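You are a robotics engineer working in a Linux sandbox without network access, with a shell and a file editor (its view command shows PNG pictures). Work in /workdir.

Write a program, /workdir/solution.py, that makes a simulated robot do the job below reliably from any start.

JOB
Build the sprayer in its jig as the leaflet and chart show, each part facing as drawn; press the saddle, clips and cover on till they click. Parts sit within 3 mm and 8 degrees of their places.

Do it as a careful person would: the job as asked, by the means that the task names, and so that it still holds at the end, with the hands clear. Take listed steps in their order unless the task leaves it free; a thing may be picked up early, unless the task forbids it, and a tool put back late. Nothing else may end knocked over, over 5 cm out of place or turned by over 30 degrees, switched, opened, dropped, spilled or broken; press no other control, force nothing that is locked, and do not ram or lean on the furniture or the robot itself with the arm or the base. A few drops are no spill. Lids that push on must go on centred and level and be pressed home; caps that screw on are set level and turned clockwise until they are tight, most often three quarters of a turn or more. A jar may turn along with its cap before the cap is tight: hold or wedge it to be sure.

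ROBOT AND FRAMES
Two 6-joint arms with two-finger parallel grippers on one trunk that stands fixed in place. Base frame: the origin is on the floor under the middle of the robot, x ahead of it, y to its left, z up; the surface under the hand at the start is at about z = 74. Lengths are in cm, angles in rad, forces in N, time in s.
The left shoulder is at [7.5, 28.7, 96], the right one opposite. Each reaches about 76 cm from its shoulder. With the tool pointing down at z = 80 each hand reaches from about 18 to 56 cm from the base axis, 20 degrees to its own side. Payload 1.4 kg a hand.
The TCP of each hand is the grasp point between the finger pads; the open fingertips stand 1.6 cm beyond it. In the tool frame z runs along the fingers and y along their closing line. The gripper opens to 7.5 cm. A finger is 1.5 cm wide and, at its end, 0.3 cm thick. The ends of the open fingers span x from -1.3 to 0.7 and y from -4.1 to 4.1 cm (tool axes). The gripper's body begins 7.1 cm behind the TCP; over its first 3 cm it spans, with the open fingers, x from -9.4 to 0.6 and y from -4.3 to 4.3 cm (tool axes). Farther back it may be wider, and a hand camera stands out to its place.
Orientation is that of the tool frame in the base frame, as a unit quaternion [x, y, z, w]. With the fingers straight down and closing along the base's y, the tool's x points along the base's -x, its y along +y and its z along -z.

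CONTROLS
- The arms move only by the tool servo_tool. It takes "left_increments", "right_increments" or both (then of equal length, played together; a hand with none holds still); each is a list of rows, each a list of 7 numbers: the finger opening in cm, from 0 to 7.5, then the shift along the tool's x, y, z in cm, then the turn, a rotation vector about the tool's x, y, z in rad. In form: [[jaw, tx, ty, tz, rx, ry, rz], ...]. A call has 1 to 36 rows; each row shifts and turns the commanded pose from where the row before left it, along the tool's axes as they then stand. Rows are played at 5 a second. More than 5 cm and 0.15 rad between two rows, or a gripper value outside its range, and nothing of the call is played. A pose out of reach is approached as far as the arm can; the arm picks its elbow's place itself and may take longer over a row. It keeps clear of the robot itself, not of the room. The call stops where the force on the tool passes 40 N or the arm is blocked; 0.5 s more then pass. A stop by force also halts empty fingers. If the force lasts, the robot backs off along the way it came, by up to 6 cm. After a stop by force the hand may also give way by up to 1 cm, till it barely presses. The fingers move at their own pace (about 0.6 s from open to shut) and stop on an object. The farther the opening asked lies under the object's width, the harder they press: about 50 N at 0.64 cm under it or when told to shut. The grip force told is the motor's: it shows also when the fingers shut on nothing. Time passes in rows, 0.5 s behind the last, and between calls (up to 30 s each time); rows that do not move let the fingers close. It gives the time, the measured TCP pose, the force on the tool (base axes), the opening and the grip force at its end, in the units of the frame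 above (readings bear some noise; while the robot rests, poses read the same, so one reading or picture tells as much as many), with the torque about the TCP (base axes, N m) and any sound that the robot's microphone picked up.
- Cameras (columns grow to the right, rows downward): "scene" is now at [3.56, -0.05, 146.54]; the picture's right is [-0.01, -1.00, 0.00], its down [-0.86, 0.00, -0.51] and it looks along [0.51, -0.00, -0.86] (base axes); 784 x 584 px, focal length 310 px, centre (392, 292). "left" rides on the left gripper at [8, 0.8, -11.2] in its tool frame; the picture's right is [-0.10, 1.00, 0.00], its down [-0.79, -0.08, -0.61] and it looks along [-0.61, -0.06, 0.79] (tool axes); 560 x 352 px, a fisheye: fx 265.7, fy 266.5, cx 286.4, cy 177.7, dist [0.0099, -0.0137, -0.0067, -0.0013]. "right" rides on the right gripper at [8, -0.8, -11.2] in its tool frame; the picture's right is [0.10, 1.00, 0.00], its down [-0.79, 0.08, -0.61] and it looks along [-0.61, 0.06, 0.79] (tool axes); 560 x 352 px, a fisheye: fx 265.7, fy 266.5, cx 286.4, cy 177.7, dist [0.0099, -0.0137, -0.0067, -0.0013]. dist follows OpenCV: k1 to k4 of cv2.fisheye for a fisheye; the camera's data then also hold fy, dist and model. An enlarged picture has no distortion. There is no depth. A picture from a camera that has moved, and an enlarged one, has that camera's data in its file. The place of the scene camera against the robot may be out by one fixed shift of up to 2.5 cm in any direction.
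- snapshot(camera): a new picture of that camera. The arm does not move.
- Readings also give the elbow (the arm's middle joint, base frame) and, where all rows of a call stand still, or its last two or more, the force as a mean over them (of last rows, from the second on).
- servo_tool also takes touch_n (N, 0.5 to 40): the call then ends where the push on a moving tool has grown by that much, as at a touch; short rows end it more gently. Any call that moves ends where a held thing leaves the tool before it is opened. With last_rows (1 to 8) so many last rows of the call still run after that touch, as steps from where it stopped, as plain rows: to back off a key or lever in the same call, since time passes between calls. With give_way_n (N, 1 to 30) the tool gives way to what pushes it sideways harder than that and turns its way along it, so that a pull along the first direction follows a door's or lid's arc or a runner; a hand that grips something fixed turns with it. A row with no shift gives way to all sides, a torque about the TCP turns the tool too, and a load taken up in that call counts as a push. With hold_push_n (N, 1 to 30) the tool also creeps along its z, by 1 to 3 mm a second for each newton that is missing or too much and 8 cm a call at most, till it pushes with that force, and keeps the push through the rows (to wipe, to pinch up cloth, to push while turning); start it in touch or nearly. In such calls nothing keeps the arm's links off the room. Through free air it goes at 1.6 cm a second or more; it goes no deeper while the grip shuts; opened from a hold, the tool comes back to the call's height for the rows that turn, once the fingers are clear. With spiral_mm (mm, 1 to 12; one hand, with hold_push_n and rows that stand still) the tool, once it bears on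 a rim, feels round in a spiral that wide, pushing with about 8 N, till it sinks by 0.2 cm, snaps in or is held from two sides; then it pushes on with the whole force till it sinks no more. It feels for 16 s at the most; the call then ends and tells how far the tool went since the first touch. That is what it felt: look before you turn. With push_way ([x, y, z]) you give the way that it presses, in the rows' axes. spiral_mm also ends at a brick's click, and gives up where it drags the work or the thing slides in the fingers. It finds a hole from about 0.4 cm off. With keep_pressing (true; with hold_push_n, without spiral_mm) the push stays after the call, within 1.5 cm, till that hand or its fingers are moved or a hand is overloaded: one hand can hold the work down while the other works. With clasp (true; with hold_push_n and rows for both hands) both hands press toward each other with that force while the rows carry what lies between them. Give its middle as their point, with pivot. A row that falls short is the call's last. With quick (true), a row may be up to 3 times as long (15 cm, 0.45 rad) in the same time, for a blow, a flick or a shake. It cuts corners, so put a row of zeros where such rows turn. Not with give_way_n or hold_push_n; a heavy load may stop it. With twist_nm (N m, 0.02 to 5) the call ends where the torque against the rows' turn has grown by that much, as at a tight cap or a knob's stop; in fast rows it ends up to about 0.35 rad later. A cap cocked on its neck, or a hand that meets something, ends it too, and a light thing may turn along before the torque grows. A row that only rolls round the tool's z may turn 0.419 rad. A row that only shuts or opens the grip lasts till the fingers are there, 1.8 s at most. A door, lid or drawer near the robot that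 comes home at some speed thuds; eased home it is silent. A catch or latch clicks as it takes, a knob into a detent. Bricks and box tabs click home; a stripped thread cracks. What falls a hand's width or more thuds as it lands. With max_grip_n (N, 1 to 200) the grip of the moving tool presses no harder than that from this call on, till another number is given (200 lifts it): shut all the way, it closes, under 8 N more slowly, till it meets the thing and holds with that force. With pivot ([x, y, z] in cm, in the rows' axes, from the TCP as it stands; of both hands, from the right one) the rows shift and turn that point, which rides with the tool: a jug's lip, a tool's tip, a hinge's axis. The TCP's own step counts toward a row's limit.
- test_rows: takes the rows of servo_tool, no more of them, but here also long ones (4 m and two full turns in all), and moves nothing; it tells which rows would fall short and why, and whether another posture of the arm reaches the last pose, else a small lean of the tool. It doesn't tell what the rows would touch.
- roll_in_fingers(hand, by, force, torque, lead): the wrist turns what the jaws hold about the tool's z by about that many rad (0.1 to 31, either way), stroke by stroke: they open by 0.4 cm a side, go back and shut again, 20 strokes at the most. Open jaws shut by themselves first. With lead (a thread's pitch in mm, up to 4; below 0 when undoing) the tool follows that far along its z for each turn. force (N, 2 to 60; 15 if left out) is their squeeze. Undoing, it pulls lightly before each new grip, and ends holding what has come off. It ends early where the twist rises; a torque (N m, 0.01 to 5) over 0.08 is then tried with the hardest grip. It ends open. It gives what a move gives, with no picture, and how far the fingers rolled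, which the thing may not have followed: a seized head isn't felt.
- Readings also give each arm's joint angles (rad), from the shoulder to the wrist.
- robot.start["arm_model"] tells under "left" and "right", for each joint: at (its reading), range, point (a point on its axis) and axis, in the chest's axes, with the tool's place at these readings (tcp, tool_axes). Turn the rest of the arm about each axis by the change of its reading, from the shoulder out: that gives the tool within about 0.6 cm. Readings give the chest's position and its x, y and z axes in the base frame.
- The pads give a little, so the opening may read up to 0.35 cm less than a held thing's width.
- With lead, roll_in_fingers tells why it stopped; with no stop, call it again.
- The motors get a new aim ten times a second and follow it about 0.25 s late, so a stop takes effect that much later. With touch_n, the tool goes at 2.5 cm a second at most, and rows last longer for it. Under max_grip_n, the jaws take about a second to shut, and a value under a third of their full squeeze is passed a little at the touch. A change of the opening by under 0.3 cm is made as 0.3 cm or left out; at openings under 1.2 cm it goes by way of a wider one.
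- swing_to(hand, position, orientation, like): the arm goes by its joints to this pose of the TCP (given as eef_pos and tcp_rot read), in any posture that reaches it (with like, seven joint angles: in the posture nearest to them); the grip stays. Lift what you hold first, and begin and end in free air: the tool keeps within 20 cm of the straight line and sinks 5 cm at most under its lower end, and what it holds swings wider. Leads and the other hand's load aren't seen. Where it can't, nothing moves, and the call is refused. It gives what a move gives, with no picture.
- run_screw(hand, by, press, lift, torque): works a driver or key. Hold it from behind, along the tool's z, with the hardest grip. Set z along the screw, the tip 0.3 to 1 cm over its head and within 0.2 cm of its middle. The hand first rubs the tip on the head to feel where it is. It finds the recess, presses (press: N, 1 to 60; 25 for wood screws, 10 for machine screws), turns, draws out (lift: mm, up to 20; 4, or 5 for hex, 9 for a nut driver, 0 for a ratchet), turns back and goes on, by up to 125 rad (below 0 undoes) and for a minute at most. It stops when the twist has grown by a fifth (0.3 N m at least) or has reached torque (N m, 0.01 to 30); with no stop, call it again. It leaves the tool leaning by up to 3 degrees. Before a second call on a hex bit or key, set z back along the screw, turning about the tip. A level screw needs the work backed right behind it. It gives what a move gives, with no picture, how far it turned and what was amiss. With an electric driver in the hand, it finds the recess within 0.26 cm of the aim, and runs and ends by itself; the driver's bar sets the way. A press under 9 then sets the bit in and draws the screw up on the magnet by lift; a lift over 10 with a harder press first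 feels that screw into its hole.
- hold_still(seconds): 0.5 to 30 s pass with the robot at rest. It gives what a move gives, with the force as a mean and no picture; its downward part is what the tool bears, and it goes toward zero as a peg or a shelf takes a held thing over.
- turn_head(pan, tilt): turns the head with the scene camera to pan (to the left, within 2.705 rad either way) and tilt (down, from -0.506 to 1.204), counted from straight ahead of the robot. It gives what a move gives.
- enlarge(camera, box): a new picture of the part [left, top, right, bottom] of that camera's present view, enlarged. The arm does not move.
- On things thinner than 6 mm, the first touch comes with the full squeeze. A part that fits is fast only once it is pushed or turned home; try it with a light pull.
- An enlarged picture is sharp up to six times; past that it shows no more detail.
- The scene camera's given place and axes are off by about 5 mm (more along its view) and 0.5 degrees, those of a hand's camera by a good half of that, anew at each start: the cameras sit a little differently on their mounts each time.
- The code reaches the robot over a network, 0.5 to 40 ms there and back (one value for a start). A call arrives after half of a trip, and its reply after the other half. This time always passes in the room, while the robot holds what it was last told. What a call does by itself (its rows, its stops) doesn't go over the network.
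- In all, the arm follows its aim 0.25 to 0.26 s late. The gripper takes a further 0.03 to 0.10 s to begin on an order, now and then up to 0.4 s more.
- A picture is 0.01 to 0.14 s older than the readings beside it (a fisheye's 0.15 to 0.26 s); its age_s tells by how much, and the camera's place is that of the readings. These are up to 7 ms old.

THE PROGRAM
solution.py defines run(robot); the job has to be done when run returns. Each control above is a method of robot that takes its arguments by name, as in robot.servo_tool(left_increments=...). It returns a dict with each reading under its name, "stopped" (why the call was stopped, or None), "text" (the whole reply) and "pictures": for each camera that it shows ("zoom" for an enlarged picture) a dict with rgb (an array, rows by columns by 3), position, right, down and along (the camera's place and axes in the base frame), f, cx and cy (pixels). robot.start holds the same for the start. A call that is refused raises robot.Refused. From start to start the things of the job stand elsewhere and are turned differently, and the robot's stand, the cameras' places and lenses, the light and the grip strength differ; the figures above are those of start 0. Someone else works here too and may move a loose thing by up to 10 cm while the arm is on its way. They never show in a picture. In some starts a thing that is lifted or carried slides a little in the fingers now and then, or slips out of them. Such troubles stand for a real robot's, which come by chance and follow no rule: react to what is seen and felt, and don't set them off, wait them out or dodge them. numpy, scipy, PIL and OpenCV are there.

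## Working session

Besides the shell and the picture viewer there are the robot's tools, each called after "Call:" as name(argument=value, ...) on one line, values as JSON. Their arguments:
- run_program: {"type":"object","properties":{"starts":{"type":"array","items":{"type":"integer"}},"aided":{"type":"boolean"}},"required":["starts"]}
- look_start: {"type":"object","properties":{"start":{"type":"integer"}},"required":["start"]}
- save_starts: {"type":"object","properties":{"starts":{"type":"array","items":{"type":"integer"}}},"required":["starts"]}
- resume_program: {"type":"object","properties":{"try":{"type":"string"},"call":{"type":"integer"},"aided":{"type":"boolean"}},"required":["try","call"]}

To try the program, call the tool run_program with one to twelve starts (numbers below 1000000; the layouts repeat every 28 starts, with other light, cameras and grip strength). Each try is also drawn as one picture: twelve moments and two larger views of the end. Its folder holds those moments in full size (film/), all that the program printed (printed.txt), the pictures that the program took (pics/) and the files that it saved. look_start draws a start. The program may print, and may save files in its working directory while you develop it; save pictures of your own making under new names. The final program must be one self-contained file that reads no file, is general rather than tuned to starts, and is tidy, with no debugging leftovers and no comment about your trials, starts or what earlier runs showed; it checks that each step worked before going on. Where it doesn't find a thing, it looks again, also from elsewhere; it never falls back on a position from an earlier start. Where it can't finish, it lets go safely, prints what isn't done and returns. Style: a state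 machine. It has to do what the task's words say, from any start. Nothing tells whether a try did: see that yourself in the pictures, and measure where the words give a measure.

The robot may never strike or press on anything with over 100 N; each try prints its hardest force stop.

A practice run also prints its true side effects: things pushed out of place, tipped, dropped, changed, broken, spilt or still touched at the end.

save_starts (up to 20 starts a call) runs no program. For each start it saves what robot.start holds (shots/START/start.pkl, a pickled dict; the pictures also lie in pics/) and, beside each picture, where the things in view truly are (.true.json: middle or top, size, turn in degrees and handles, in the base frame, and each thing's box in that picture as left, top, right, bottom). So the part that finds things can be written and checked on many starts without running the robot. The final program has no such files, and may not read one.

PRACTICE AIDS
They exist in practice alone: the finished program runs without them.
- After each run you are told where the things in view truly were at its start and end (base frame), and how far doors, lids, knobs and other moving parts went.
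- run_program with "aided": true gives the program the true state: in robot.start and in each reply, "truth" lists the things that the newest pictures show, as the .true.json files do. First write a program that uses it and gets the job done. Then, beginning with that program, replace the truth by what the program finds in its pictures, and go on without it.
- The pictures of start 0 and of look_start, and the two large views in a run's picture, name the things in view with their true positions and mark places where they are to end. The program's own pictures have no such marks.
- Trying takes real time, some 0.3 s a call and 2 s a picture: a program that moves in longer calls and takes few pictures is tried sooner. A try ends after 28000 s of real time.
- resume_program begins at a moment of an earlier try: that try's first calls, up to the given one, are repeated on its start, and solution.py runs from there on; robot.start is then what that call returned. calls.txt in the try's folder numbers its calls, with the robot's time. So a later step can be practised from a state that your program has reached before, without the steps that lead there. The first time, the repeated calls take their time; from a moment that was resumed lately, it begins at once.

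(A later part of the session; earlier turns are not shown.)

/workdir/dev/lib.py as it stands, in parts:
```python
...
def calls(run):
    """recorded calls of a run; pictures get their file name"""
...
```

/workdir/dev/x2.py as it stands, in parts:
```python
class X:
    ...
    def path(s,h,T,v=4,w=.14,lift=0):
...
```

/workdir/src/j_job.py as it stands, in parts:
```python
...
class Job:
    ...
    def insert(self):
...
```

```bash
cd /workdir; cat dev/mk.sh dev/rec.py dev/notes.py dev/lib.py dev/ov.py dev/t_plan.py; ls; ls runs
```

```text
#!/bin/bash
# dev build; usage: mk.sh '{"stop":...}'
cd /workdir
echo "${1:-{\}}" > dev/opt.json
rm -f dev/halt
( echo "import os; os.environ['OMP_NUM_THREADS']=os.environ['OPENBLAS_NUM_THREADS']='1'"; cat src/[a-z]_*.py dev/rec.py dev/notes.py ) > solution.py
python3 -c "import ast;ast.parse(open('solution.py').read())" && python3 -m pyflakes solution.py 2>/dev/null | head


# ---- development recorder (not part of the final program)
import pickle as _pk, time as _tm
np.set_printoptions(precision=3, suppress=True, linewidth=170)
class Recorder:
    def __init__(s, robot):
        s._r = robot; s.start = robot.start; s.Refused = robot.Refused; s.n = 0; s.t = robot.start['t']
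        s.tag = None; s._f = open('calls.pkl', 'wb'); s._put('start', {}, robot.start); s.last = robot.start; s.tag = None
    def _put(s, name, k, r):
        r = dict(r)
        if 'pictures' in r: r['pictures'] = {c: {a: b for a, b in p.items() if a != 'rgb'} for c, p in r['pictures'].items()}
        _pk.dump((name, k, r, getattr(s, 'tag', None)), s._f); s._f.flush()
    def __getattr__(s, name):
        f = getattr(s._r, name)
        def g(**k):
            try: r = f(**k)
            except s.Refused as e:
                s._put(name, k, {'refused': str(e)}); raise
            s.n += 1; s._put(name, k, r); s.t = r.get('t', s.t); s.last = r if 't' in r else s.last
            return r
        return g


# ---- development notes (not part of the final program)
import os as _os, io as _io, json as _js, glob as _gl
cv2.setNumThreads(1)
_OPT = _js.load(open('/workdir/dev/opt.json'))
_T0 = _tm.time()
def _fmt(a):
    if isinstance(a, np.ndarray): return '[' + ' '.join(('%.2f' if abs(a).max() > .09 else '%.3f') % x for x in a.ravel()) + ']'
    return '%.2f' % a if isinstance(a, float) else str(a)
def note(*a):
    with open('log.txt', 'a') as f: print('   ', *map(_fmt, a), file=f)
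def _named():
    return {id(v): k for k, v in globals().items() if isinstance(v, (Kind, Solid, type))}
class _P(_pk.Pickler):
    def persistent_id(s, o):
        return 'robot' if isinstance(o, Recorder) else s.names.get(id(o))
class _U(_pk.Unpickler):
    def persistent_load(s, k): return s.robot if k == 'robot' else globals()[k]
def checkpoint(job, state):
    import zlib
    r = job.robot
    with open('log.txt', 'a') as f:
        print('%d t=%.0f real=%.0f %s %s' % (r.n, r.t, _tm.time() - _T0, state.__name__, job.part.name if job.part else ''), file=f)
    _os.makedirs('states', exist_ok=True)
    b = _io.BytesIO(); p = _P(b); p.names = _named()
    p.names.update({id(k.solid): n + '.solid' for n, k in globals().items() if isinstance(k, Kind)})
    p.dump((job, state.__name__, {h: {k: v for k, v in q.items()} for h, q in r.start['pictures'].items() if h != 'scene'} if 0 else None))
    name = 'states/%05d.pkl' % r.n
    if not _os.path.exists(name): open(name, 'wb').write(zlib.compress(b.getvalue(), 1))
    stop = _OPT.get('stop')
    if stop and state.__name__ == 'choose' and any(p.built and p.name == stop for p in job.bench.parts): raise SystemExit
    if _os.path.exists('/workdir/dev/halt'): raise SystemExit
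def load_state(path, robot):
    import zlib
    u = _U(_io.BytesIO(zlib.decompress(open(path, 'rb').read()))); u.robot = robot
    u.persistent_load = lambda k: robot if k == 'robot' else eval(k, globals())
    return u.load()
def resumed(robot):
    try:
        if robot.start['t'] == 0:
            job = Job(robot); job.run(job.set_up)
        else:
            run, n = _OPT['resume']; robot.n = n
            job, state, _ = load_state('/workdir/runs/%s/states/%05d.pkl' % (run, n), robot)
            exec(_OPT.get('patch', ''), globals(), dict(job=job))
            job.run(getattr(job, _OPT.get('state') or state))
    except SystemExit:
        print('halted')
    print('calls', robot.n, 'sim', robot.t, 'real', round(_tm.time() - _T0))
    return True
def _draw(view, things):
    im = np.clip((view.raw * np.float32(view.gain) / 255) ** .8 * 255, 0, 255).astype(np.uint8)
    for s, T, col in things:
        for p in visible_edges(s, T, view, step=3, most=4000).pixels:
            u, v = np.round(p).astype(int)
            if 0 <= u < im.shape[1] and 0 <= v < im.shape[0]: im[v, u] = col
    return im
def _save(name, im):
    _os.makedirs('ov', exist_ok=True); cv2.imwrite('ov/%s.jpg' % name, im[..., ::-1], [1, 92])
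def note_fit(job, what, view, part, A, B, score, solid=None):
    solid = solid or part.solid
    if B is None: note(what, 'NONE'); _save('%05d_%s' % (job.robot.n, what), _draw(view, [])); return
    if part is not None and not part.kind.large: B = part.kind.nearest_twin(B, A)
    H = job.arm.T; d = twist_between(A, B, H[:3, 3] if solid.radius > 8 else A[:3, 3])
    if what == 'held': d = np.r_[d[:3] @ H[:3, :3], d[3:] @ H[:3, :3]]
    note(job.robot.n, what, score, d[:3], (d[3:] / DEG).round(1))
    _save('%05d_%s' % (job.robot.n, what), _draw(view, [(solid, B, (255, 0, 255)), (*job.arm.hand(), (0, 255, 255))]))
def note_bench(job, view):
    b = job.bench
    note('survey: jig', b.jig[:2, 3], 'boards', list(b.boards), 'missing', [p.name for p in b.parts if p.T is None])
    view.others = []
    _save('%05d_survey' % job.robot.n, cv2.resize(_draw(view, [(s, T, (255, 0, 255)) for s, T in b.things()]), None, fx=.6, fy=.6, interpolation=cv2.INTER_AREA))
def _desc(side, T):
    q, s = inverse(side, T)
    return '%s t%.0f az%.0f r%.0f sl%.1f' % (_fmt(T[:3, 3]), angle_between(T[:3, 2], -EZ) / DEG, math.atan2(T[1, 2], T[0, 2]) / DEG, abs(math.asin(T[2, 1])) / DEG, s)
def note_move(job):
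    m = job.move
    if m is None: return note('NO PLAN')
    note('LR'[m.side < 0], 'w%.1f c%.1f' % (m.width, m.cost), _desc(m.side, m.source @ m.grip), '->', _desc(m.side, m.target @ m.grip), 'SEAT' if m.seats else '')
import glob as _g
for _f in sorted(_g.glob('/workdir/src/[a-z]_*.py')):
    exec(compile(open(_f).read(),_f,'exec'))
from util import load,save,sheet,runpics
import json,pickle,time
np.set_printoptions(precision=3,suppress=True,linewidth=170)
def draw(view,things,k=1,col=(255,0,0),img=None,gain=1):
    im=cv2.resize(np.clip(view.raw*np.float32(view.gain)*gain,0,255).astype(np.uint8),None,fx=k,fy=k,interpolation=cv2.INTER_CUBIC) if img is None else img
    for s,T in things:
        e=visible_edges(s,T,view,step=2.5/k,most=9000)
        for p in e.pixels:
            u,v=np.round((p+.5)*k-.5).astype(int)
            if 0<=u<im.shape[1] and 0<=v<im.shape[0]: im[v,u]=col
    return im
def bundle(build,par,free,obs,reaches=(.3,.2,.12,.08,.05,.04),psig=.3,verbose=True,others=None):
    """obs: list of [view,T,info,Tmean]; refines poses and model parameters"""
    p0=dict(par);free=list(free);m=len(free)
    for reach in reaches:
        S=build(par);dE=np.stack([(build({**par,k:par[k]+1e-3}).edges-S.edges)/1e-3 for k in free]) if m else np.zeros((0,)+S.edges.shape)
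        sets=[]
        for o in obs:
            v,T=o[0],o[1];e=visible_edges(S,T,v,step=3,most=2500)
            if len(e.pixels)<5: sets.append(None);continue
            piv=apply(T,S.middle);J=edge_jacobian(v,e,piv)
            d=dE[:,e.index,0]*(1-e.along[:,None])+dE[:,e.index,1]*e.along[:,None]
            Jp=np.einsum('knj,nj->nk',d@T[:3,:3].T,J[:,:3])
            px=max(3,reach*v.scale(e.points.mean(0)))
            sets.append((e,np.c_[J,Jp],px,piv,*edge_evidence(v,e,px)))
        n=6*len(obs)+m;x=np.zeros(n)
        for share in (.6,.5,.42,.35,.3,.27,.27):
            H=np.eye(n)*1e-6;g=np.zeros(n);sc=[]
            H[n-m:,n-m:]+=np.eye(m)/psig**2;g[n-m:]-=np.array([par[k]-p0[k] for k in free])/psig**2
            for i,s in enumerate(sets):
                if s is None: sc.append(0);continue
                e,J,px,piv,pl,st=s;ix=np.r_[6*i:6*i+6,n-m:n];sg=max(.8,share*px)
                su,of,tot=matched(pl,st,J@x[ix],sg);w=e.weights*su/(4*sg*sg)
                H[np.ix_(ix,ix)]+=J.T@(w[:,None]*J);g[ix]+=J.T@(w*of)
                H[6*i:6*i+6,6*i:6*i+6]+=obs[i][2];g[6*i:6*i+6]-=obs[i][2]@twist_between(obs[i][3],obs[i][1],piv)
                sc.append(e.weights@np.minimum(1,1.6*matched(pl,st,J@x[ix],1.3)[2])/e.weights.sum())
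            x=np.linalg.solve(H,g)
        for i,s in enumerate(sets):
            if s: obs[i][1]=moved(obs[i][1],x[6*i:6*i+6],s[3])
        for k,dx in zip(free,x[n-m:]): par[k]+=dx
    sd=np.sqrt(np.diag(np.linalg.inv(H)))[n-m:]
    if verbose:
        print('scores',np.round(sc,2));print(', '.join('%s=%.3f%s'%(k,par[k],'' if s<.02 else '(%.2f)'%s) for k,s in zip(free,sd)))
    return par
def autogain(rgb):
    c=cv2.blur(rgb,(5,5))[::4,::4].reshape(-1,3).astype(np.float32)/255
    u,v=chroma(c);m=(v-u>.4)&(v-u<1.0)&(np.abs(u+v)<.3)
    if m.sum()<50: return np.ones(3)
    return np.ones(3)*np.clip(.3/np.median(c[m].mean(1)),.6,1.5)
def V(f):
    return View.of(load(f))
def calls(run):
    """recorded calls of a run; pictures get their file name"""
    import os
    d=f'/workdir/runs/{run}';L=[];f=open(d+'/calls.pkl','rb')
    while True:
        try:L.append(pickle.load(f))
        except EOFError:break
    fs=iter(sorted((f for f in _g.glob(d+'/pics/*.png') if '/000_' not in f),key=lambda f:int(f.split('/')[-1].split('_')[0])))
    for n,(name,k,r,tag) in enumerate(L):
        for c,p in r.get('pictures',{}).items(): p['file']=next(fs,None) if n else f'{d}/pics/000_{c}.png'
    return L
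def pic(p):
    from PIL import Image
    return dict(p,rgb=np.array(Image.open(p['file']).convert('RGB')))
def Q(r,h): return np.array(r[h+'_joint angles'])[[0,1,3,4,5,6]]
def mosaic_of(run):
    L=calls(run);tiles=[pic(r['pictures']['zoom']) for n,k,r,t in L if t and t[0]=='tile'];wide=[pic(r['pictures']['scene']) for n,k,r,t in L[1:] if n=='snapshot'][0]
    truth={}
    for n,k,r,t in L[1:12]:
        for x in r.get('truth') or []: truth[x['name'],tuple(x['centre'])]=x
    return wide,tiles,list(truth.values())

def mosaic_view(run):
    wide,tiles,truth=mosaic_of(run)
    m=np.vstack([np.hstack([t['rgb'] for t in tiles[:4]]),np.hstack([t['rgb'] for t in tiles[4:8]])])
    v=View.of(dict(tiles[0],rgb=m));v.T=View.of(wide).T
    return v,truth
import glob
def runname(a): return glob.glob('/workdir/runs/%s*'%a)[0].split('/')[-1]
import sys,glob,cv2,numpy as np
from util import sheet
run=glob.glob('/workdir/runs/%s*'%sys.argv[1])[0];cols=int(sys.argv[2]);k=float(sys.argv[3]);ims=[];lab=[]
for a in sys.argv[4:]:
    n,_,w=a.partition('_')
    for f in sorted(glob.glob('%s/ov/%05d_%s*'%(run,int(n),w)))[-1:]:
        ims.append(cv2.resize(cv2.imread(f)[...,::-1],None,fx=k,fy=k,interpolation=cv2.INTER_AREA));lab.append(f.split('/')[-1][:-4].lstrip('0'))
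sheet(ims,cols,labels=lab)
import sys;sys.path.insert(0,'/workdir/dev')
from lib import *
def loadb(n):
    b=Bench();b.jig,b.boards,b.top,b.walls,Ts=pickle.load(open('/tmp/bench_%s.pkl'%n,'rb'))
    for p,T in zip(b.parts,Ts):p.T=T
    return b
def truthb(n):
    J,tr=pickle.load(open('/tmp/truth20.pkl','rb'))[n];b=loadb('28');b.jig=pose(at=(*J[:2,3],75));used=[]
    sh=int(round((J[0,3]-51.6)/.4));b.top=np.roll(b.top,sh,0);w=np.roll(b.walls,4*sh+30,0);w[:400]=b.walls[:400];w[-100:]=104;b.walls=w
    for p in b.parts:
        x=[x for x in tr if x['name'] in p.name and x not in used]
        if not x: p.T=None;continue
        x=x[0];used.append(x);R=rz((x['yaw']+90)*DEG)
        if x['tilt']>60 and p.kind.round_axis is None: R=R@(rx(np.pi/2) if p.kind is SADDLE else ry(np.pi/2))
        p.T=p.kind.lying(R,[*(np.array(x['centre'])-R@p.solid.middle)[:2],max(74,x['foot_top_z'][0])])
    for sd,p,off in((1,b.parts[6],(-2.6,2.5,1.6)),(-1,b.parts[10],(0,4.6,1.3))): b.boards[sd]=p.T@pose(at=-np.array(off))
    g=b.ground()
    for p in b.parts[1:-1]:
        if p.T is not None: p.T=shifted(p.T,EZ*g.sunk(apply(p.T,p.solid.corners)))
    return b
def desc(side,T):
    q,s=inverse(side,T);return 't%2.0f az%4.0f r%2.0f sl%4.1f'%(angle_between(T[:3,2],-EZ)/DEG,math.atan2(T[1,2],T[0,2])/DEG,abs(math.asin(T[2,1]))/DEG,s)
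def show(p,m,t):
    if m is None: print('  %-14s NONE %.1fs'%(p.name,t));return
    print('  %-14s %s w%.1f c%4.1f | %s | %s | %s %.1fs'%(p.name,'LR'[m.side<0],m.width,m.cost,desc(m.side,m.source@m.grip),desc(m.side,m.target@m.grip),'SEAT' if m.seats else m.target[:2,3].round(),t))
def rest(p,T): return p.kind.lying(p.kind.levelled(T)[0][:3,:3],[*T[:2,3],apply(T,p.solid.corners)[:,2].min()])
def sim(b,limit=7.5):
    sh=Relief([(SHELL.solid,b.seat(b.shell))]);moves=0;t0=time.time()
    for i,p in enumerate(b.parts[1:-1],1):
        if p.T is not None and (sh.under(apply(p.T,p.solid.corners),2.5)>74.1).any():
            t=time.time();m=plan_move(p,b,0,before=b.parts[:i]);moves+=1
            if m:p.T=rest(p,m.target)
            else: print(' clear',end='');show(p,m,time.time()-t)
    for p in b.parts:
        for k in range(4 if p.T is not None else 0):
            t=time.time();m=plan_move(p,b,0);moves+=1
            if m is None or (m.seats and m.cost>limit) or k>1 or limit==0: show(p,m,time.time()-t)
            if m is None or m.seats:break
            p.T=rest(p,m.target)
        p.T=b.seat(p);p.built=True
    print('  moves',moves,'%.0fs'%(time.time()-t0))
if __name__=='__main__':
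  for n in sys.argv[2:]:
    b=truthb(int(n)) if int(n)<20 else loadb(n);print('bench',n,b.jig[:2,3].round(),flush=True);sim(b,float(sys.argv[1]))
dev
pics
runs
shots
solution.py
src
start0
002_start1
003_start0
004_start0
005_start0
005_start1
005_start11
005_start15
006_start17
007_start17
008_start0
009_start28
009_start29
009_start30
009_start31
009_start32
009_start33
010_start28
011_start29
011_start31
012_start0
013_start0
014_start0
```

```bash
cd /workdir; cat runs/014_start0/log.txt | cut -c1-150 | head -150; ls runs/014_start0
```

```text
0 t=0 real=0 set_up 
    cal left 1 1 [51.41 -3.30] 0.32
    cal left 2 2 [51.46 -3.12] 0.95
    cal left 3 3 [51.05 -3.31] 1.33
    cal left 4 4 [50.90 -3.42] 1.40
    cal left 5 5 [50.94 -3.28] 1.75
    cal left 6 6 [50.97 -3.29] 1.61
    cal left 7 7 [50.97 -3.29] 1.70
    cal right 1 8 [50.68 -3.67] 1.62
    cal right 2 9 [50.48 -3.91] 1.61
    cal right 3 10 [50.52 -3.86] 1.62
    cal right 4 11 [50.51 -3.84] 2.17
    cal right 5 12 [50.44 -3.90] 2.05
    cal right 6 13 [50.43 -3.92] 1.93
    cal right 7 14 [50.43 -3.94] 2.18
    calibration [0.02 -0.01 0.01 -0.02 0.00 0.01 -0.06 0.01 0.21 -0.00 -0.00 -0.00] [-0.02 -0.01 0.01 0.05 0.00 0.02 0.04 0.00 0.10 0.00 -0.01 -0.00 -
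    survey: jig [50.43 -3.94] boards [1, -1] missing []
42 t=86 real=86 choose 
42 t=86 real=86 plan lower shell
    L w1.5 c4.1 [58.49 27.99 76.49] t25 az-5 r0 sl6.9 -> [49.53 -2.93 78.13] t22 az-1 r0 sl2.8 SEAT
42 t=86 real=87 approach lower shell
    44 sight 0.83 [-0.22 -0.11 0.14] [0.20 -0.30 -0.10]
    reach [0.065 -0.027 0.002]
    46 sight 0.82 [0.029 -0.032 0.026] [-0.10 -0.00 0.10]
    reach [0.007 0.005 -0.034]
47 t=113 real=100 grasp lower shell
    gap 1.45 1.51 F [-2.00 -0.20 0.80]
    50 held 0.80 [0.013 -0.014 -0.002] [-0.60 -0.20 -0.00]
50 t=116 real=105 carry lower shell
51 t=121 real=108 align lower shell
    52 held 0.75 [0.003 -0.002 -0.006] [0.000 0.000 -0.000]
    52 base 0.79 [0.13 0.05 0.21] [0.10 -0.10 -0.00]
    align [0.39 0.08 -0.62] [-0.04 -0.99 0.10]
      left [0.17 -0.12 0.46] [-0.41 -0.54 -0.03]
    58 held 0.75 [-0.002 0.002 0.002] [0.000 -0.000 0.000]
    58 base 0.74 [-0.05 -0.02 0.09] [0.10 -0.10 0.00]
    align [0.13 -0.14 0.55] [-0.30 -0.61 0.02]
      left [0.005 0.039 -0.008] [0.20 -0.03 -0.02]
    63 held 0.75 [0.000 -0.000 -0.001] [0.000 0.000 0.000]
    63 base 0.77 [-0.020 0.009 -0.019] [-0.00 0.10 0.00]
    align [-0.017 0.049 -0.029] [0.21 0.05 0.02]
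      left [0.057 0.015 -0.053] [-0.10 0.05 -0.01]
68 t=138 real=125 insert lower shell
    down [0.024 0.064 0.032] [0.80 -0.20 2.30]
    70 held 0.79 [-0.001 0.000 -0.000] [0.00 0.10 0.00]
    70 base 0.70 [0.079 0.004 -0.085] [-0.10 0.20 -0.10]
    inserted [0.10 0.07 -0.05] [-0.10 0.30 -0.01] 
70 t=140 real=129 release lower shell
    released 1.95 [0.03 -0.03 -0.15 -0.00 -0.00 0.00]
74 t=147 real=133 check lower shell
    75 placed 0.80 [-0.017 -0.004 0.025] [-0.30 0.20 -0.10]
    75 base 0.80 [-0.032 -0.029 0.001] [-0.10 -0.10 -0.10]
    CHECK lower shell [-0.11 -0.06 0.07 -0.00 0.00 -0.00]
75 t=147 real=135 choose lower shell
75 t=147 real=135 plan water pump
    L w3.5 c2.3 [33.58 13.70 77.22] t16 az-83 r0 sl22.4 -> [55.21 -2.03 79.69] t37 az-2 r0 sl4.0 SEAT
75 t=147 real=136 approach water pump
    77 sight 0.81 [-0.39 -0.35 0.16] [1.90 0.90 -0.70]
    reach [-0.10 0.02 0.11]
    79 sight 0.81 [-0.006 -0.022 0.043] [0.60 0.10 -0.00]
    reach [-0.061 0.064 -0.018]
85 t=161 real=146 grasp water pump
    gap 3.46 3.50 F [2.20 -0.40 0.70]
    88 held 0.87 [-0.051 0.073 -0.029] [-2.30 -4.10 1.90]
88 t=164 real=149 carry water pump
89 t=169 real=152 align water pump
    90 held 0.80 [0.010 0.002 -0.009] [0.10 -0.30 0.00]
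    90 base 0.74 [0.14 0.06 0.20] [0.10 -0.00 -0.10]
    align [0.19 -0.04 -0.60] [-0.29 0.16 0.17]
      left [-0.07 0.03 -0.24] [-0.02 -0.04 -0.19]
    96 held 0.81 [-0.004 -0.010 0.016] [0.20 0.00 0.30]
    96 base 0.75 [0.065 0.047 0.047] [0.10 -0.10 0.10]
    align [-0.01 0.09 -0.18] [0.08 -0.20 0.32]
      left [0.10 0.01 0.29] [-0.02 -0.19 -0.11]
101 t=179 real=165 insert water pump
    down [-0.005 0.002 0.027] [0.00 -0.10 1.10]
    103 held 0.75 [-0.023 -0.001 0.022] [0.20 0.30 0.00]
    103 base 0.79 [-0.075 -0.026 -0.042] [0.10 -0.00 -0.00]
    inserted [-0.11 -0.02 -0.01] [0.34 -0.34 -0.13] 
103 t=182 real=169 release water pump
    released 3.94 [0.009 0.008 -0.000 -0.001 0.001 -0.000]
107 t=188 real=173 check water pump
    108 placed 0.83 [0.02 0.09 -0.19] [0.60 1.60 -0.70]
    108 base 0.80 [-0.01 0.12 -0.06] [-0.10 0.30 0.10]
    CHECK water pump [0.17 0.01 -0.11 0.01 0.03 -0.01]
108 t=188 real=175 choose water pump
108 t=188 real=175 plan pump motor
    L w2.7 c5.8 [37.93 10.00 76.47] t19 az13 r12 sl20.9 -> [56.27 4.71 79.13] t21 az-48 r15 sl3.5 SEAT
108 t=188 real=177 approach pump motor
    110 sight 0.63 [-0.06 0.21 -0.22] [-0.40 0.30 0.40]
    reach [0.11 -0.04 0.24]
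    112 sight 0.61 [-0.05 -0.08 0.11] [0.00 -0.00 -0.30]
    reach [-0.089 0.064 0.063]
118 t=202 real=188 grasp pump motor
    gap 2.59 2.70 F [-0.10 -0.30 1.30]
    121 held 0.66 [-0.04 -0.10 -0.12] [-0.00 1.70 0.00]
121 t=206 real=193 carry pump motor
122 t=212 real=197 align pump motor
    123 held 0.75 [-0.008 -0.007 0.009] [0.000 -0.000 0.000]
    123 base 0.82 [0.00 0.01 0.14] [-0.00 -0.20 -0.00]
    align [0.18 -0.01 -0.60] [-0.13 0.00 -0.06]
      left [0.04 -0.00 0.24] [-0.27 0.01 -0.00]
    125 held 0.75 [-0.009 0.001 0.009] [-0.00 -0.00 -0.10]
    125 base 0.77 [0.009 0.020 0.013] [-0.10 -0.00 -0.10]
    align [0.05 0.03 0.26] [-0.27 0.01 -0.10]
      left [0.02 -0.08 0.23] [-0.42 0.01 -0.05]
130 t=219 real=206 insert pump motor
    down [-0.15 -0.01 -0.42] [0.00 0.10 2.70]
    push [-0.13 -0.02 -0.36] [-1.10 1.60 4.60]
    push [-0.11 -0.04 -0.28] [-1.90 1.50 6.50]
    134 held 0.76 [-0.004 -0.000 0.004] [-0.000 -0.000 -0.000]
    134 base 0.67 [-0.04 0.12 -0.15] [0.10 0.30 0.20]
    inserted [-0.15 0.09 -0.44] [-0.32 0.01 0.37] 
134 t=225 real=212 release pump motor
    released 3.19 [0.37 -0.19 0.30 -0.00 -0.01 -0.00]
138 t=232 real=217 check pump motor
    139 placed 0.72 [-0.14 0.04 -0.31] [1.00 -0.00 0.10]
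    139 base 0.68 [-0.04 0.02 0.17] [-0.30 -0.20 0.50]
    CHECK pump motor [0.008 -0.054 -0.059 0.027 -0.001 -0.014]
139 t=232 real=219 choose pump motor
139 t=232 real=219 plan inlet valve
    L w2.2 c4.6 [35.32 43.26 76.22] t37 az-103 r0 sl7.9 -> [54.86 -10.07 79.78] t52 az-2 r0 sl3.3 SEAT
139 t=232 real=220 approach inlet valve
    141 sight 0.58 [-0.39 -0.61 0.18] [-0.50 0.00 0.00]
141 t=240 real=225 plan inlet valve
    L w2.2 c4.4 [34.90 42.54 76.23] t38 az-102 r0 sl8.6 -> [55.02 -10.07 79.65] t52 az-2 r0 sl3.2 SEAT
141 t=240 real=225 approach inlet valve
    143 sight 0.62 [0.039 0.007 0.044] [0.00 0.10 -0.00]
    reach [-0.03 0.10 0.17]
    145 sight 0.56 [-0.023 0.009 0.014] [-0.10 0.20 179.90]
145 t=244 real=230 plan inlet valve
    L w2.2 c8.6 [34.66 41.42 76.41] t8 az77 r0 sl21.8 -> [48.95 13.82 76.17] t8 az-105 r0 sl7.4 
145 t=244 real=231 approach inlet valve
    147 sight 0.62 [-0.04 0.18 -0.34] [0.10 1.00 -179.90]
147 t=249 real=234 plan inlet valve
    L w2.2 c4.6 [34.91 42.84 76.13] t37 az-103 r0 sl8.5 -> [54.86 -10.07 79.78] t52 az-2 r0 sl3.3 SEAT
147 t=249 real=234 approach inlet valve
    149 sight 0.62 [0.02 -0.19 0.30] [-0.80 -0.00 -0.20]
    reach [0.03 0.09 0.31]
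    151 sight 0.56 [0.032 0.034 0.011] [0.10 -0.10 -0.00]
    reach [-0.047 -0.026 0.077]
153 t=257 real=241 grasp inlet valve
    gap 2.10 2.20 F [0.60 -0.10 0.80]
    156 held 0.61 [0.03 -0.03 0.11] [-0.30 2.20 -0.20]
156 t=260 real=244 carry inlet valve
157 t=266 real=248 align inlet valve
    158 held 0.41 [0.042 -0.002 -0.057] [-0.00 0.50 -0.20]
    158 base 0.61 [0.34 0.26 0.29] [-0.10 0.00 0.20]
    align [0.36 0.21 -0.65] [-0.13 -0.59 0.16]
      left [0.017 0.027 0.081] [-0.02 0.13 0.01]
calls.pkl
calls.txt
film
film.png
log.txt
ov
pics
printed.txt
solution.py
states
```

View /workdir/start0/pics/000_scene.png

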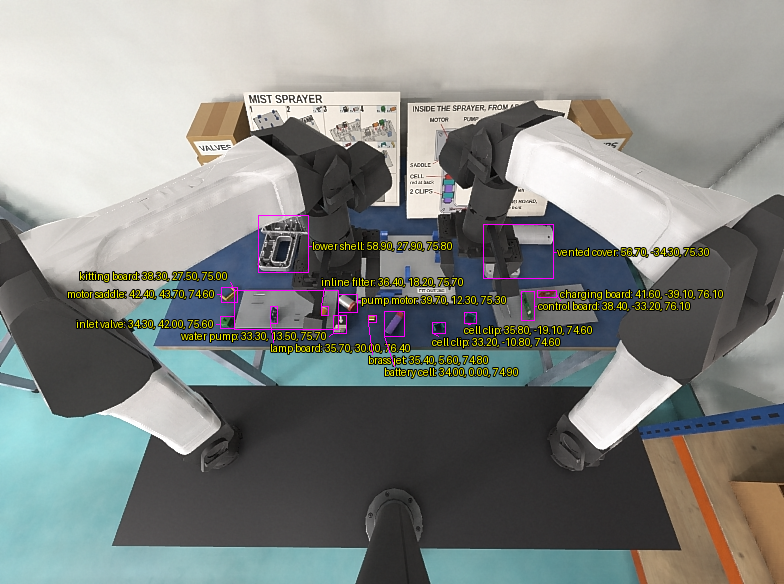

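```bash
cd /workdir; cat runs/014_start0/log.txt | cut -c1-150 | sed -n 150,240p; sed -n 1,8p runs/014_start0/calls.txt | cut -c1-200; python3 - <<'E'
import sys;sys.path.insert(0,'/workdir/dev')
from lib import *
L=calls('014_start0')
for n in (49,131): print(L[n][0],{k:v for k,v in L[n][2].items() if k not in('truth','pictures')})
E
```

```text
      left [0.017 0.027 0.081] [-0.02 0.13 0.01]
    160 held 0.52 [0.083 -0.023 -0.078] [1.40 4.00 1.20]
    160 base 0.57 [-0.008 0.048 -0.002] [0.00 0.00 -0.10]
    align [0.12 0.09 0.10] [-0.31 -3.85 1.81]
      left [-0.05 -0.01 0.20] [-0.061 -0.013 0.007]
    166 held 0.58 [0.013 -0.007 -0.013] [0.10 0.40 0.00]
    166 base 0.47 [-0.040 -0.013 0.055] [0.10 0.00 0.10]
    align [-0.08 -0.01 0.26] [0.04 -0.38 0.17]
      left [-0.018 -0.030 0.012] [-0.41 -0.44 -0.13]
171 t=280 real=262 insert inlet valve
    down [-0.058 0.011 -0.001] [-0.40 0.90 0.80]
    173 held 0.06 [-0.26 0.01 -0.09] [-0.20 -2.80 0.40]
    173 base 0.55 [0.012 -0.005 -0.028] [0.10 0.50 0.80]
    inserted [-0.058 0.026 -0.039] [-0.06 0.25 0.63] 
173 t=282 real=265 release inlet valve
    released 2.59 [0.023 0.025 -0.042 0.002 -0.001 0.000]
177 t=288 real=269 check inlet valve
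    178 placed 0.09 [-0.03 -0.02 -0.16] [-0.20 2.70 -0.30]
    178 base 0.59 [-0.001 -0.082 -0.056] [0.00 -0.50 0.10]
    CHECK inlet valve [-0.00 0.03 -0.11 -0.00 0.05 -0.02]
178 t=288 real=270 choose inlet valve
178 t=288 real=270 plan inline filter
    R w3.2 c4.6 [36.19 16.82 77.57] t28 az73 r0 sl4.9 -> [55.22 -6.37 79.91] t30 az-2 r0 sl5.7 SEAT
178 t=288 real=273 approach inline filter
    181 sight 0.63 [0.03 0.12 0.22] [0.000 0.000 -0.000]
    reach [-0.05 -0.07 -0.12]
    183 sight 0.58 [-0.081 0.011 0.059] [0.00 0.00 -0.10]
    reach [-0.03 0.03 -0.10]
184 t=307 real=284 grasp inline filter
    gap 3.09 3.20 F [-1.50 -1.30 -0.10]
    187 held 0.61 [0.15 -0.01 -0.16] [-0.40 0.00 -0.50]
187 t=310 real=287 carry inline filter
188 t=314 real=290 align inline filter
    189 held 0.75 [-0.009 -0.005 -0.029] [0.10 0.00 0.20]
    189 base 0.53 [0.16 0.13 0.14] [-0.10 -0.20 0.60]
    align [0.26 0.22 -1.01] [-0.09 0.00 0.83]
      left [0.034 0.015 0.061] [0.25 -0.00 -0.02]
    193 held 0.73 [-0.015 0.003 0.004] [-0.10 -0.00 -0.20]
    193 base 0.50 [0.013 -0.031 0.047] [0.00 0.00 0.10]
    align [0.03 -0.02 0.10] [0.29 -0.00 -0.15]
      left [0.03 -0.02 0.10] [0.29 -0.00 -0.15]
193 t=318 real=296 insert inline filter
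    down [0.004 -0.074 0.051] [-1.70 -1.40 0.20]
    195 held 0.64 [-0.003 0.003 0.009] [-0.20 0.00 -0.10]
    195 base 0.54 [-0.046 0.032 -0.052] [0.10 0.10 -0.00]
    inserted [-0.052 -0.041 0.003] [0.21 -0.00 -0.33] 
195 t=321 real=300 release inline filter
    released 3.58 [-0.022 -0.012 -0.048 -0.000 0.000 0.000]
199 t=327 real=303 check inline filter
    200 placed 0.71 [0.039 -0.005 -0.029] [0.20 -0.00 -0.40]
    200 base 0.60 [0.034 -0.003 0.076] [0.000 -0.000 -0.000]
    CHECK inline filter [0.06 0.04 -0.11 -0.00 0.00 0.00]
200 t=327 real=305 choose inline filter
200 t=327 real=305 plan brass jet
    R w1.6 c4.3 [35.04 4.90 76.12] t5 az-3 r5 sl5.6 -> [55.74 -14.00 79.36] t15 az-2 r15 sl4.9 SEAT
200 t=327 real=306 approach brass jet
    202 sight 0.15 [-0.052 -0.073 0.062] [0.10 -0.00 -2.70]
202 t=332 real=310 search brass jet
    survey: jig [50.43 -3.94] boards [1, -1] missing []
212 t=338 real=332 choose brass jet
212 t=338 real=332 plan brass jet
    R w1.6 c4.3 [35.04 4.89 76.12] t5 az-5 r5 sl5.4 -> [55.74 -14.00 79.36] t15 az-2 r15 sl4.9 SEAT
212 t=338 real=333 approach brass jet
    214 sight 0.21 [-0.04 0.06 -0.19] [-6.30 0.60 -1.30]
214 t=356 real=345 search brass jet
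    survey: jig [50.43 -3.94] boards [1, -1] missing []
224 t=362 real=367 choose brass jet
224 t=362 real=367 plan brass jet
    R w1.6 c4.3 [35.03 4.89 76.12] t5 az-4 r5 sl5.5 -> [55.74 -14.00 79.36] t15 az-2 r15 sl4.9 SEAT
224 t=362 real=368 approach brass jet
    226 sight 0.24 [-0.06 0.07 -0.17] [-6.10 0.50 -1.50]
226 t=380 real=376 search brass jet
    survey: jig [50.43 -3.94] boards [1, -1] missing []
236 t=385 real=398 choose brass jet
236 t=385 real=398 plan brass jet
    R w1.6 c4.3 [35.15 4.82 76.06] t5 az72 r1 sl6.2 -> [55.74 -14.00 79.36] t15 az-2 r15 sl4.9 SEAT
236 t=385 real=399 approach brass jet
    238 sight 0.26 [-0.08 0.18 -0.26] [-0.30 0.30 -3.00]
238 t=404 real=406 search brass jet
    survey: jig [50.43 -3.94] boards [1, -1] missing []
248 t=410 real=428 choose brass jet
248 t=410 real=428 plan brass jet
    R w1.6 c4.3 [35.03 4.90 76.12] t5 az-4 r5 sl5.5 -> [55.74 -14.00 79.36] t15 az-2 r15 sl4.9 SEAT
248 t=410 real=429 approach brass jet
    250 sight 0.19 [-0.05 0.09 -0.21] [-5.60 0.40 -1.60]
250 t=428 real=437 search brass jet
250 t=428 real=437 give_up brass jet
1 1.1 s turn_head
2 5.1 s servo_tool
3 8.6 s servo_tool
4 8.7 s snapshot
5 8.7 s enlarge
6 8.8 s enlarge
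7 8.8 s enlarge
8 8.9 s enlarge
servo_tool {'stopped': None, 'text': "t: 116.3\nleft_eef_pos: [57.93, 28.7, 78.38]\nleft_tcp_rot: [0.034, 0.978, -0.011, 0.203]\nleft_contact_force: [-0.4, 0.7, -1.0]\nleft_ft_torque: [0.07, 0.01, 0.0]\nleft_finger_gap: 1.45\nleft_gripper_force: 27.1\nleft_joint angles: [0.019, 0.927, 0.0, 1.276, 0.527, 1.543, -0.045]\nleft_elbow: [29.12, 29.5, 111.81]\nright_eef_pos: [25.34, -58.51, 99.98]\nright_tcp_rot: [-0.018, 1.0, -0.018, 0.018]\nright_contact_force: [0.4, 0.0, 0.5]\nright_ft_torque: [-0.05, 0.01, -0.02]\nright_finger_gap: 4.0\nright_gripper_force: 0.0\nright_joint angles: [-0.876, 0.337, 0.0, 1.344, 1.408, 1.567, -0.913]\nright_elbow: [12.92, -38.2, 120.9]\nleft joints allow a turn about the tool's z of: [1.92, -2.094]\nchest position: [-0.01, 0.0, 95.99]\nchest axes: [[1.0, 0.0, 0.0], [0.0, 1.0, 0.0], [0.0, 0.0, 1.0]]\nhead pan, tilt: [-0.002, 1.002]", 't': 116.3, 'left_eef_pos': [57.93, 28.7, 78.38], 'left_tcp_rot': [0.034, 0.978, -0.011, 0.203], 'left_contact_force': [-0.4, 0.7, -1.0], 'left_ft_torque': [0.07, 0.01, 0.0], 'left_finger_gap': 1.45, 'left_gripper_force': 27.1, 'left_joint angles': [0.019, 0.927, 0.0, 1.276, 0.527, 1.543, -0.045], 'left_elbow': [29.12, 29.5, 111.81], 'right_eef_pos': [25.34, -58.51, 99.98], 'right_tcp_rot': [-0.018, 1.0, -0.018, 0.018], 'right_contact_force': [0.4, 0.0, 0.5], 'right_ft_torque': [-0.05, 0.01, -0.02], 'right_finger_gap': 4.0, 'right_gripper_force': 0.0, 'right_joint angles': [-0.876, 0.337, 0.0, 1.344, 1.408, 1.567, -0.913], 'right_elbow': [12.92, -38.2, 120.9], "left joints allow a turn about the tool's z of": [1.92, -2.094], 'chest position': [-0.01, 0.0, 95.99], 'chest axes': [[1.0, 0.0, 0.0], [0.0, 1.0, 0.0], [0.0, 0.0, 1.0]], 'head pan, tilt': [-0.002, 1.002]}
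servo_tool {'stopped': None, 'text': "t: 221.1\nleft_eef_pos: [56.88, 5.87, 79.15]\nleft_tcp_rot: [0.714, 0.675, -0.006, 0.188]\nleft_contact_force: [0.0, 0.1, 2.7]\nleft_ft_torque: [-0.03, 0.13, -0.03]\nleft_finger_gap: 2.59\nleft_gripper_force: 27.4\nleft_joint angles: [0.473, 1.063, 0.0, 0.993, 0.728, 1.436, -1.129]\nleft_elbow: [28.31, 18.6, 108.82]\nright_eef_pos: [25.28, -58.46, 100.06]\nright_tcp_rot: [-0.018, 1.0, -0.018, 0.018]\nright_contact_force: [0.7, -0.2, -0.1]\nright_ft_torque: [0.01, 0.0, 0.02]\nright_finger_gap: 4.0\nright_gripper_force: 0.2\nright_joint angles: [-0.876, 0.335, 0.0, 1.346, 1.41, 1.566, -0.913]\nright_elbow: [12.8, -38.2, 120.9]\nleft joints allow a turn about the tool's z of: [0.873, -3.316]\nchest position: [-0.02, 0.0, 95.99]\nchest axes: [[1.0, 0.0, 0.0001], [0.0, 1.0, 0.0], [-0.0001, 0.0, 1.0]]\nhead pan, tilt: [-0.002, 1.002]", 't': 221.1, 'left_eef_pos': [56.88, 5.87, 79.15], 'left_tcp_rot': [0.714, 0.675, -0.006, 0.188], 'left_contact_force': [0.0, 0.1, 2.7], 'left_ft_torque': [-0.03, 0.13, -0.03], 'left_finger_gap': 2.59, 'left_gripper_force': 27.4, 'left_joint angles': [0.473, 1.063, 0.0, 0.993, 0.728, 1.436, -1.129], 'left_elbow': [28.31, 18.6, 108.82], 'right_eef_pos': [25.28, -58.46, 100.06], 'right_tcp_rot': [-0.018, 1.0, -0.018, 0.018], 'right_contact_force': [0.7, -0.2, -0.1], 'right_ft_torque': [0.01, 0.0, 0.02], 'right_finger_gap': 4.0, 'right_gripper_force': 0.2, 'right_joint angles': [-0.876, 0.335, 0.0, 1.346, 1.41, 1.566, -0.913], 'right_elbow': [12.8, -38.2, 120.9], "left joints allow a turn about the tool's z of": [0.873, -3.316], 'chest position': [-0.02, 0.0, 95.99], 'chest axes': [[1.0, 0.0, 0.0001], [0.0, 1.0, 0.0], [-0.0001, 0.0, 1.0]], 'head pan, tilt': [-0.002, 1.002]}
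```

```bash
cd /workdir/dev; python3 ov.py 014 3 0.6 202_sight 214_sight 238_sight 145_sight 173_held 134_held
```

```text
(no output)
```

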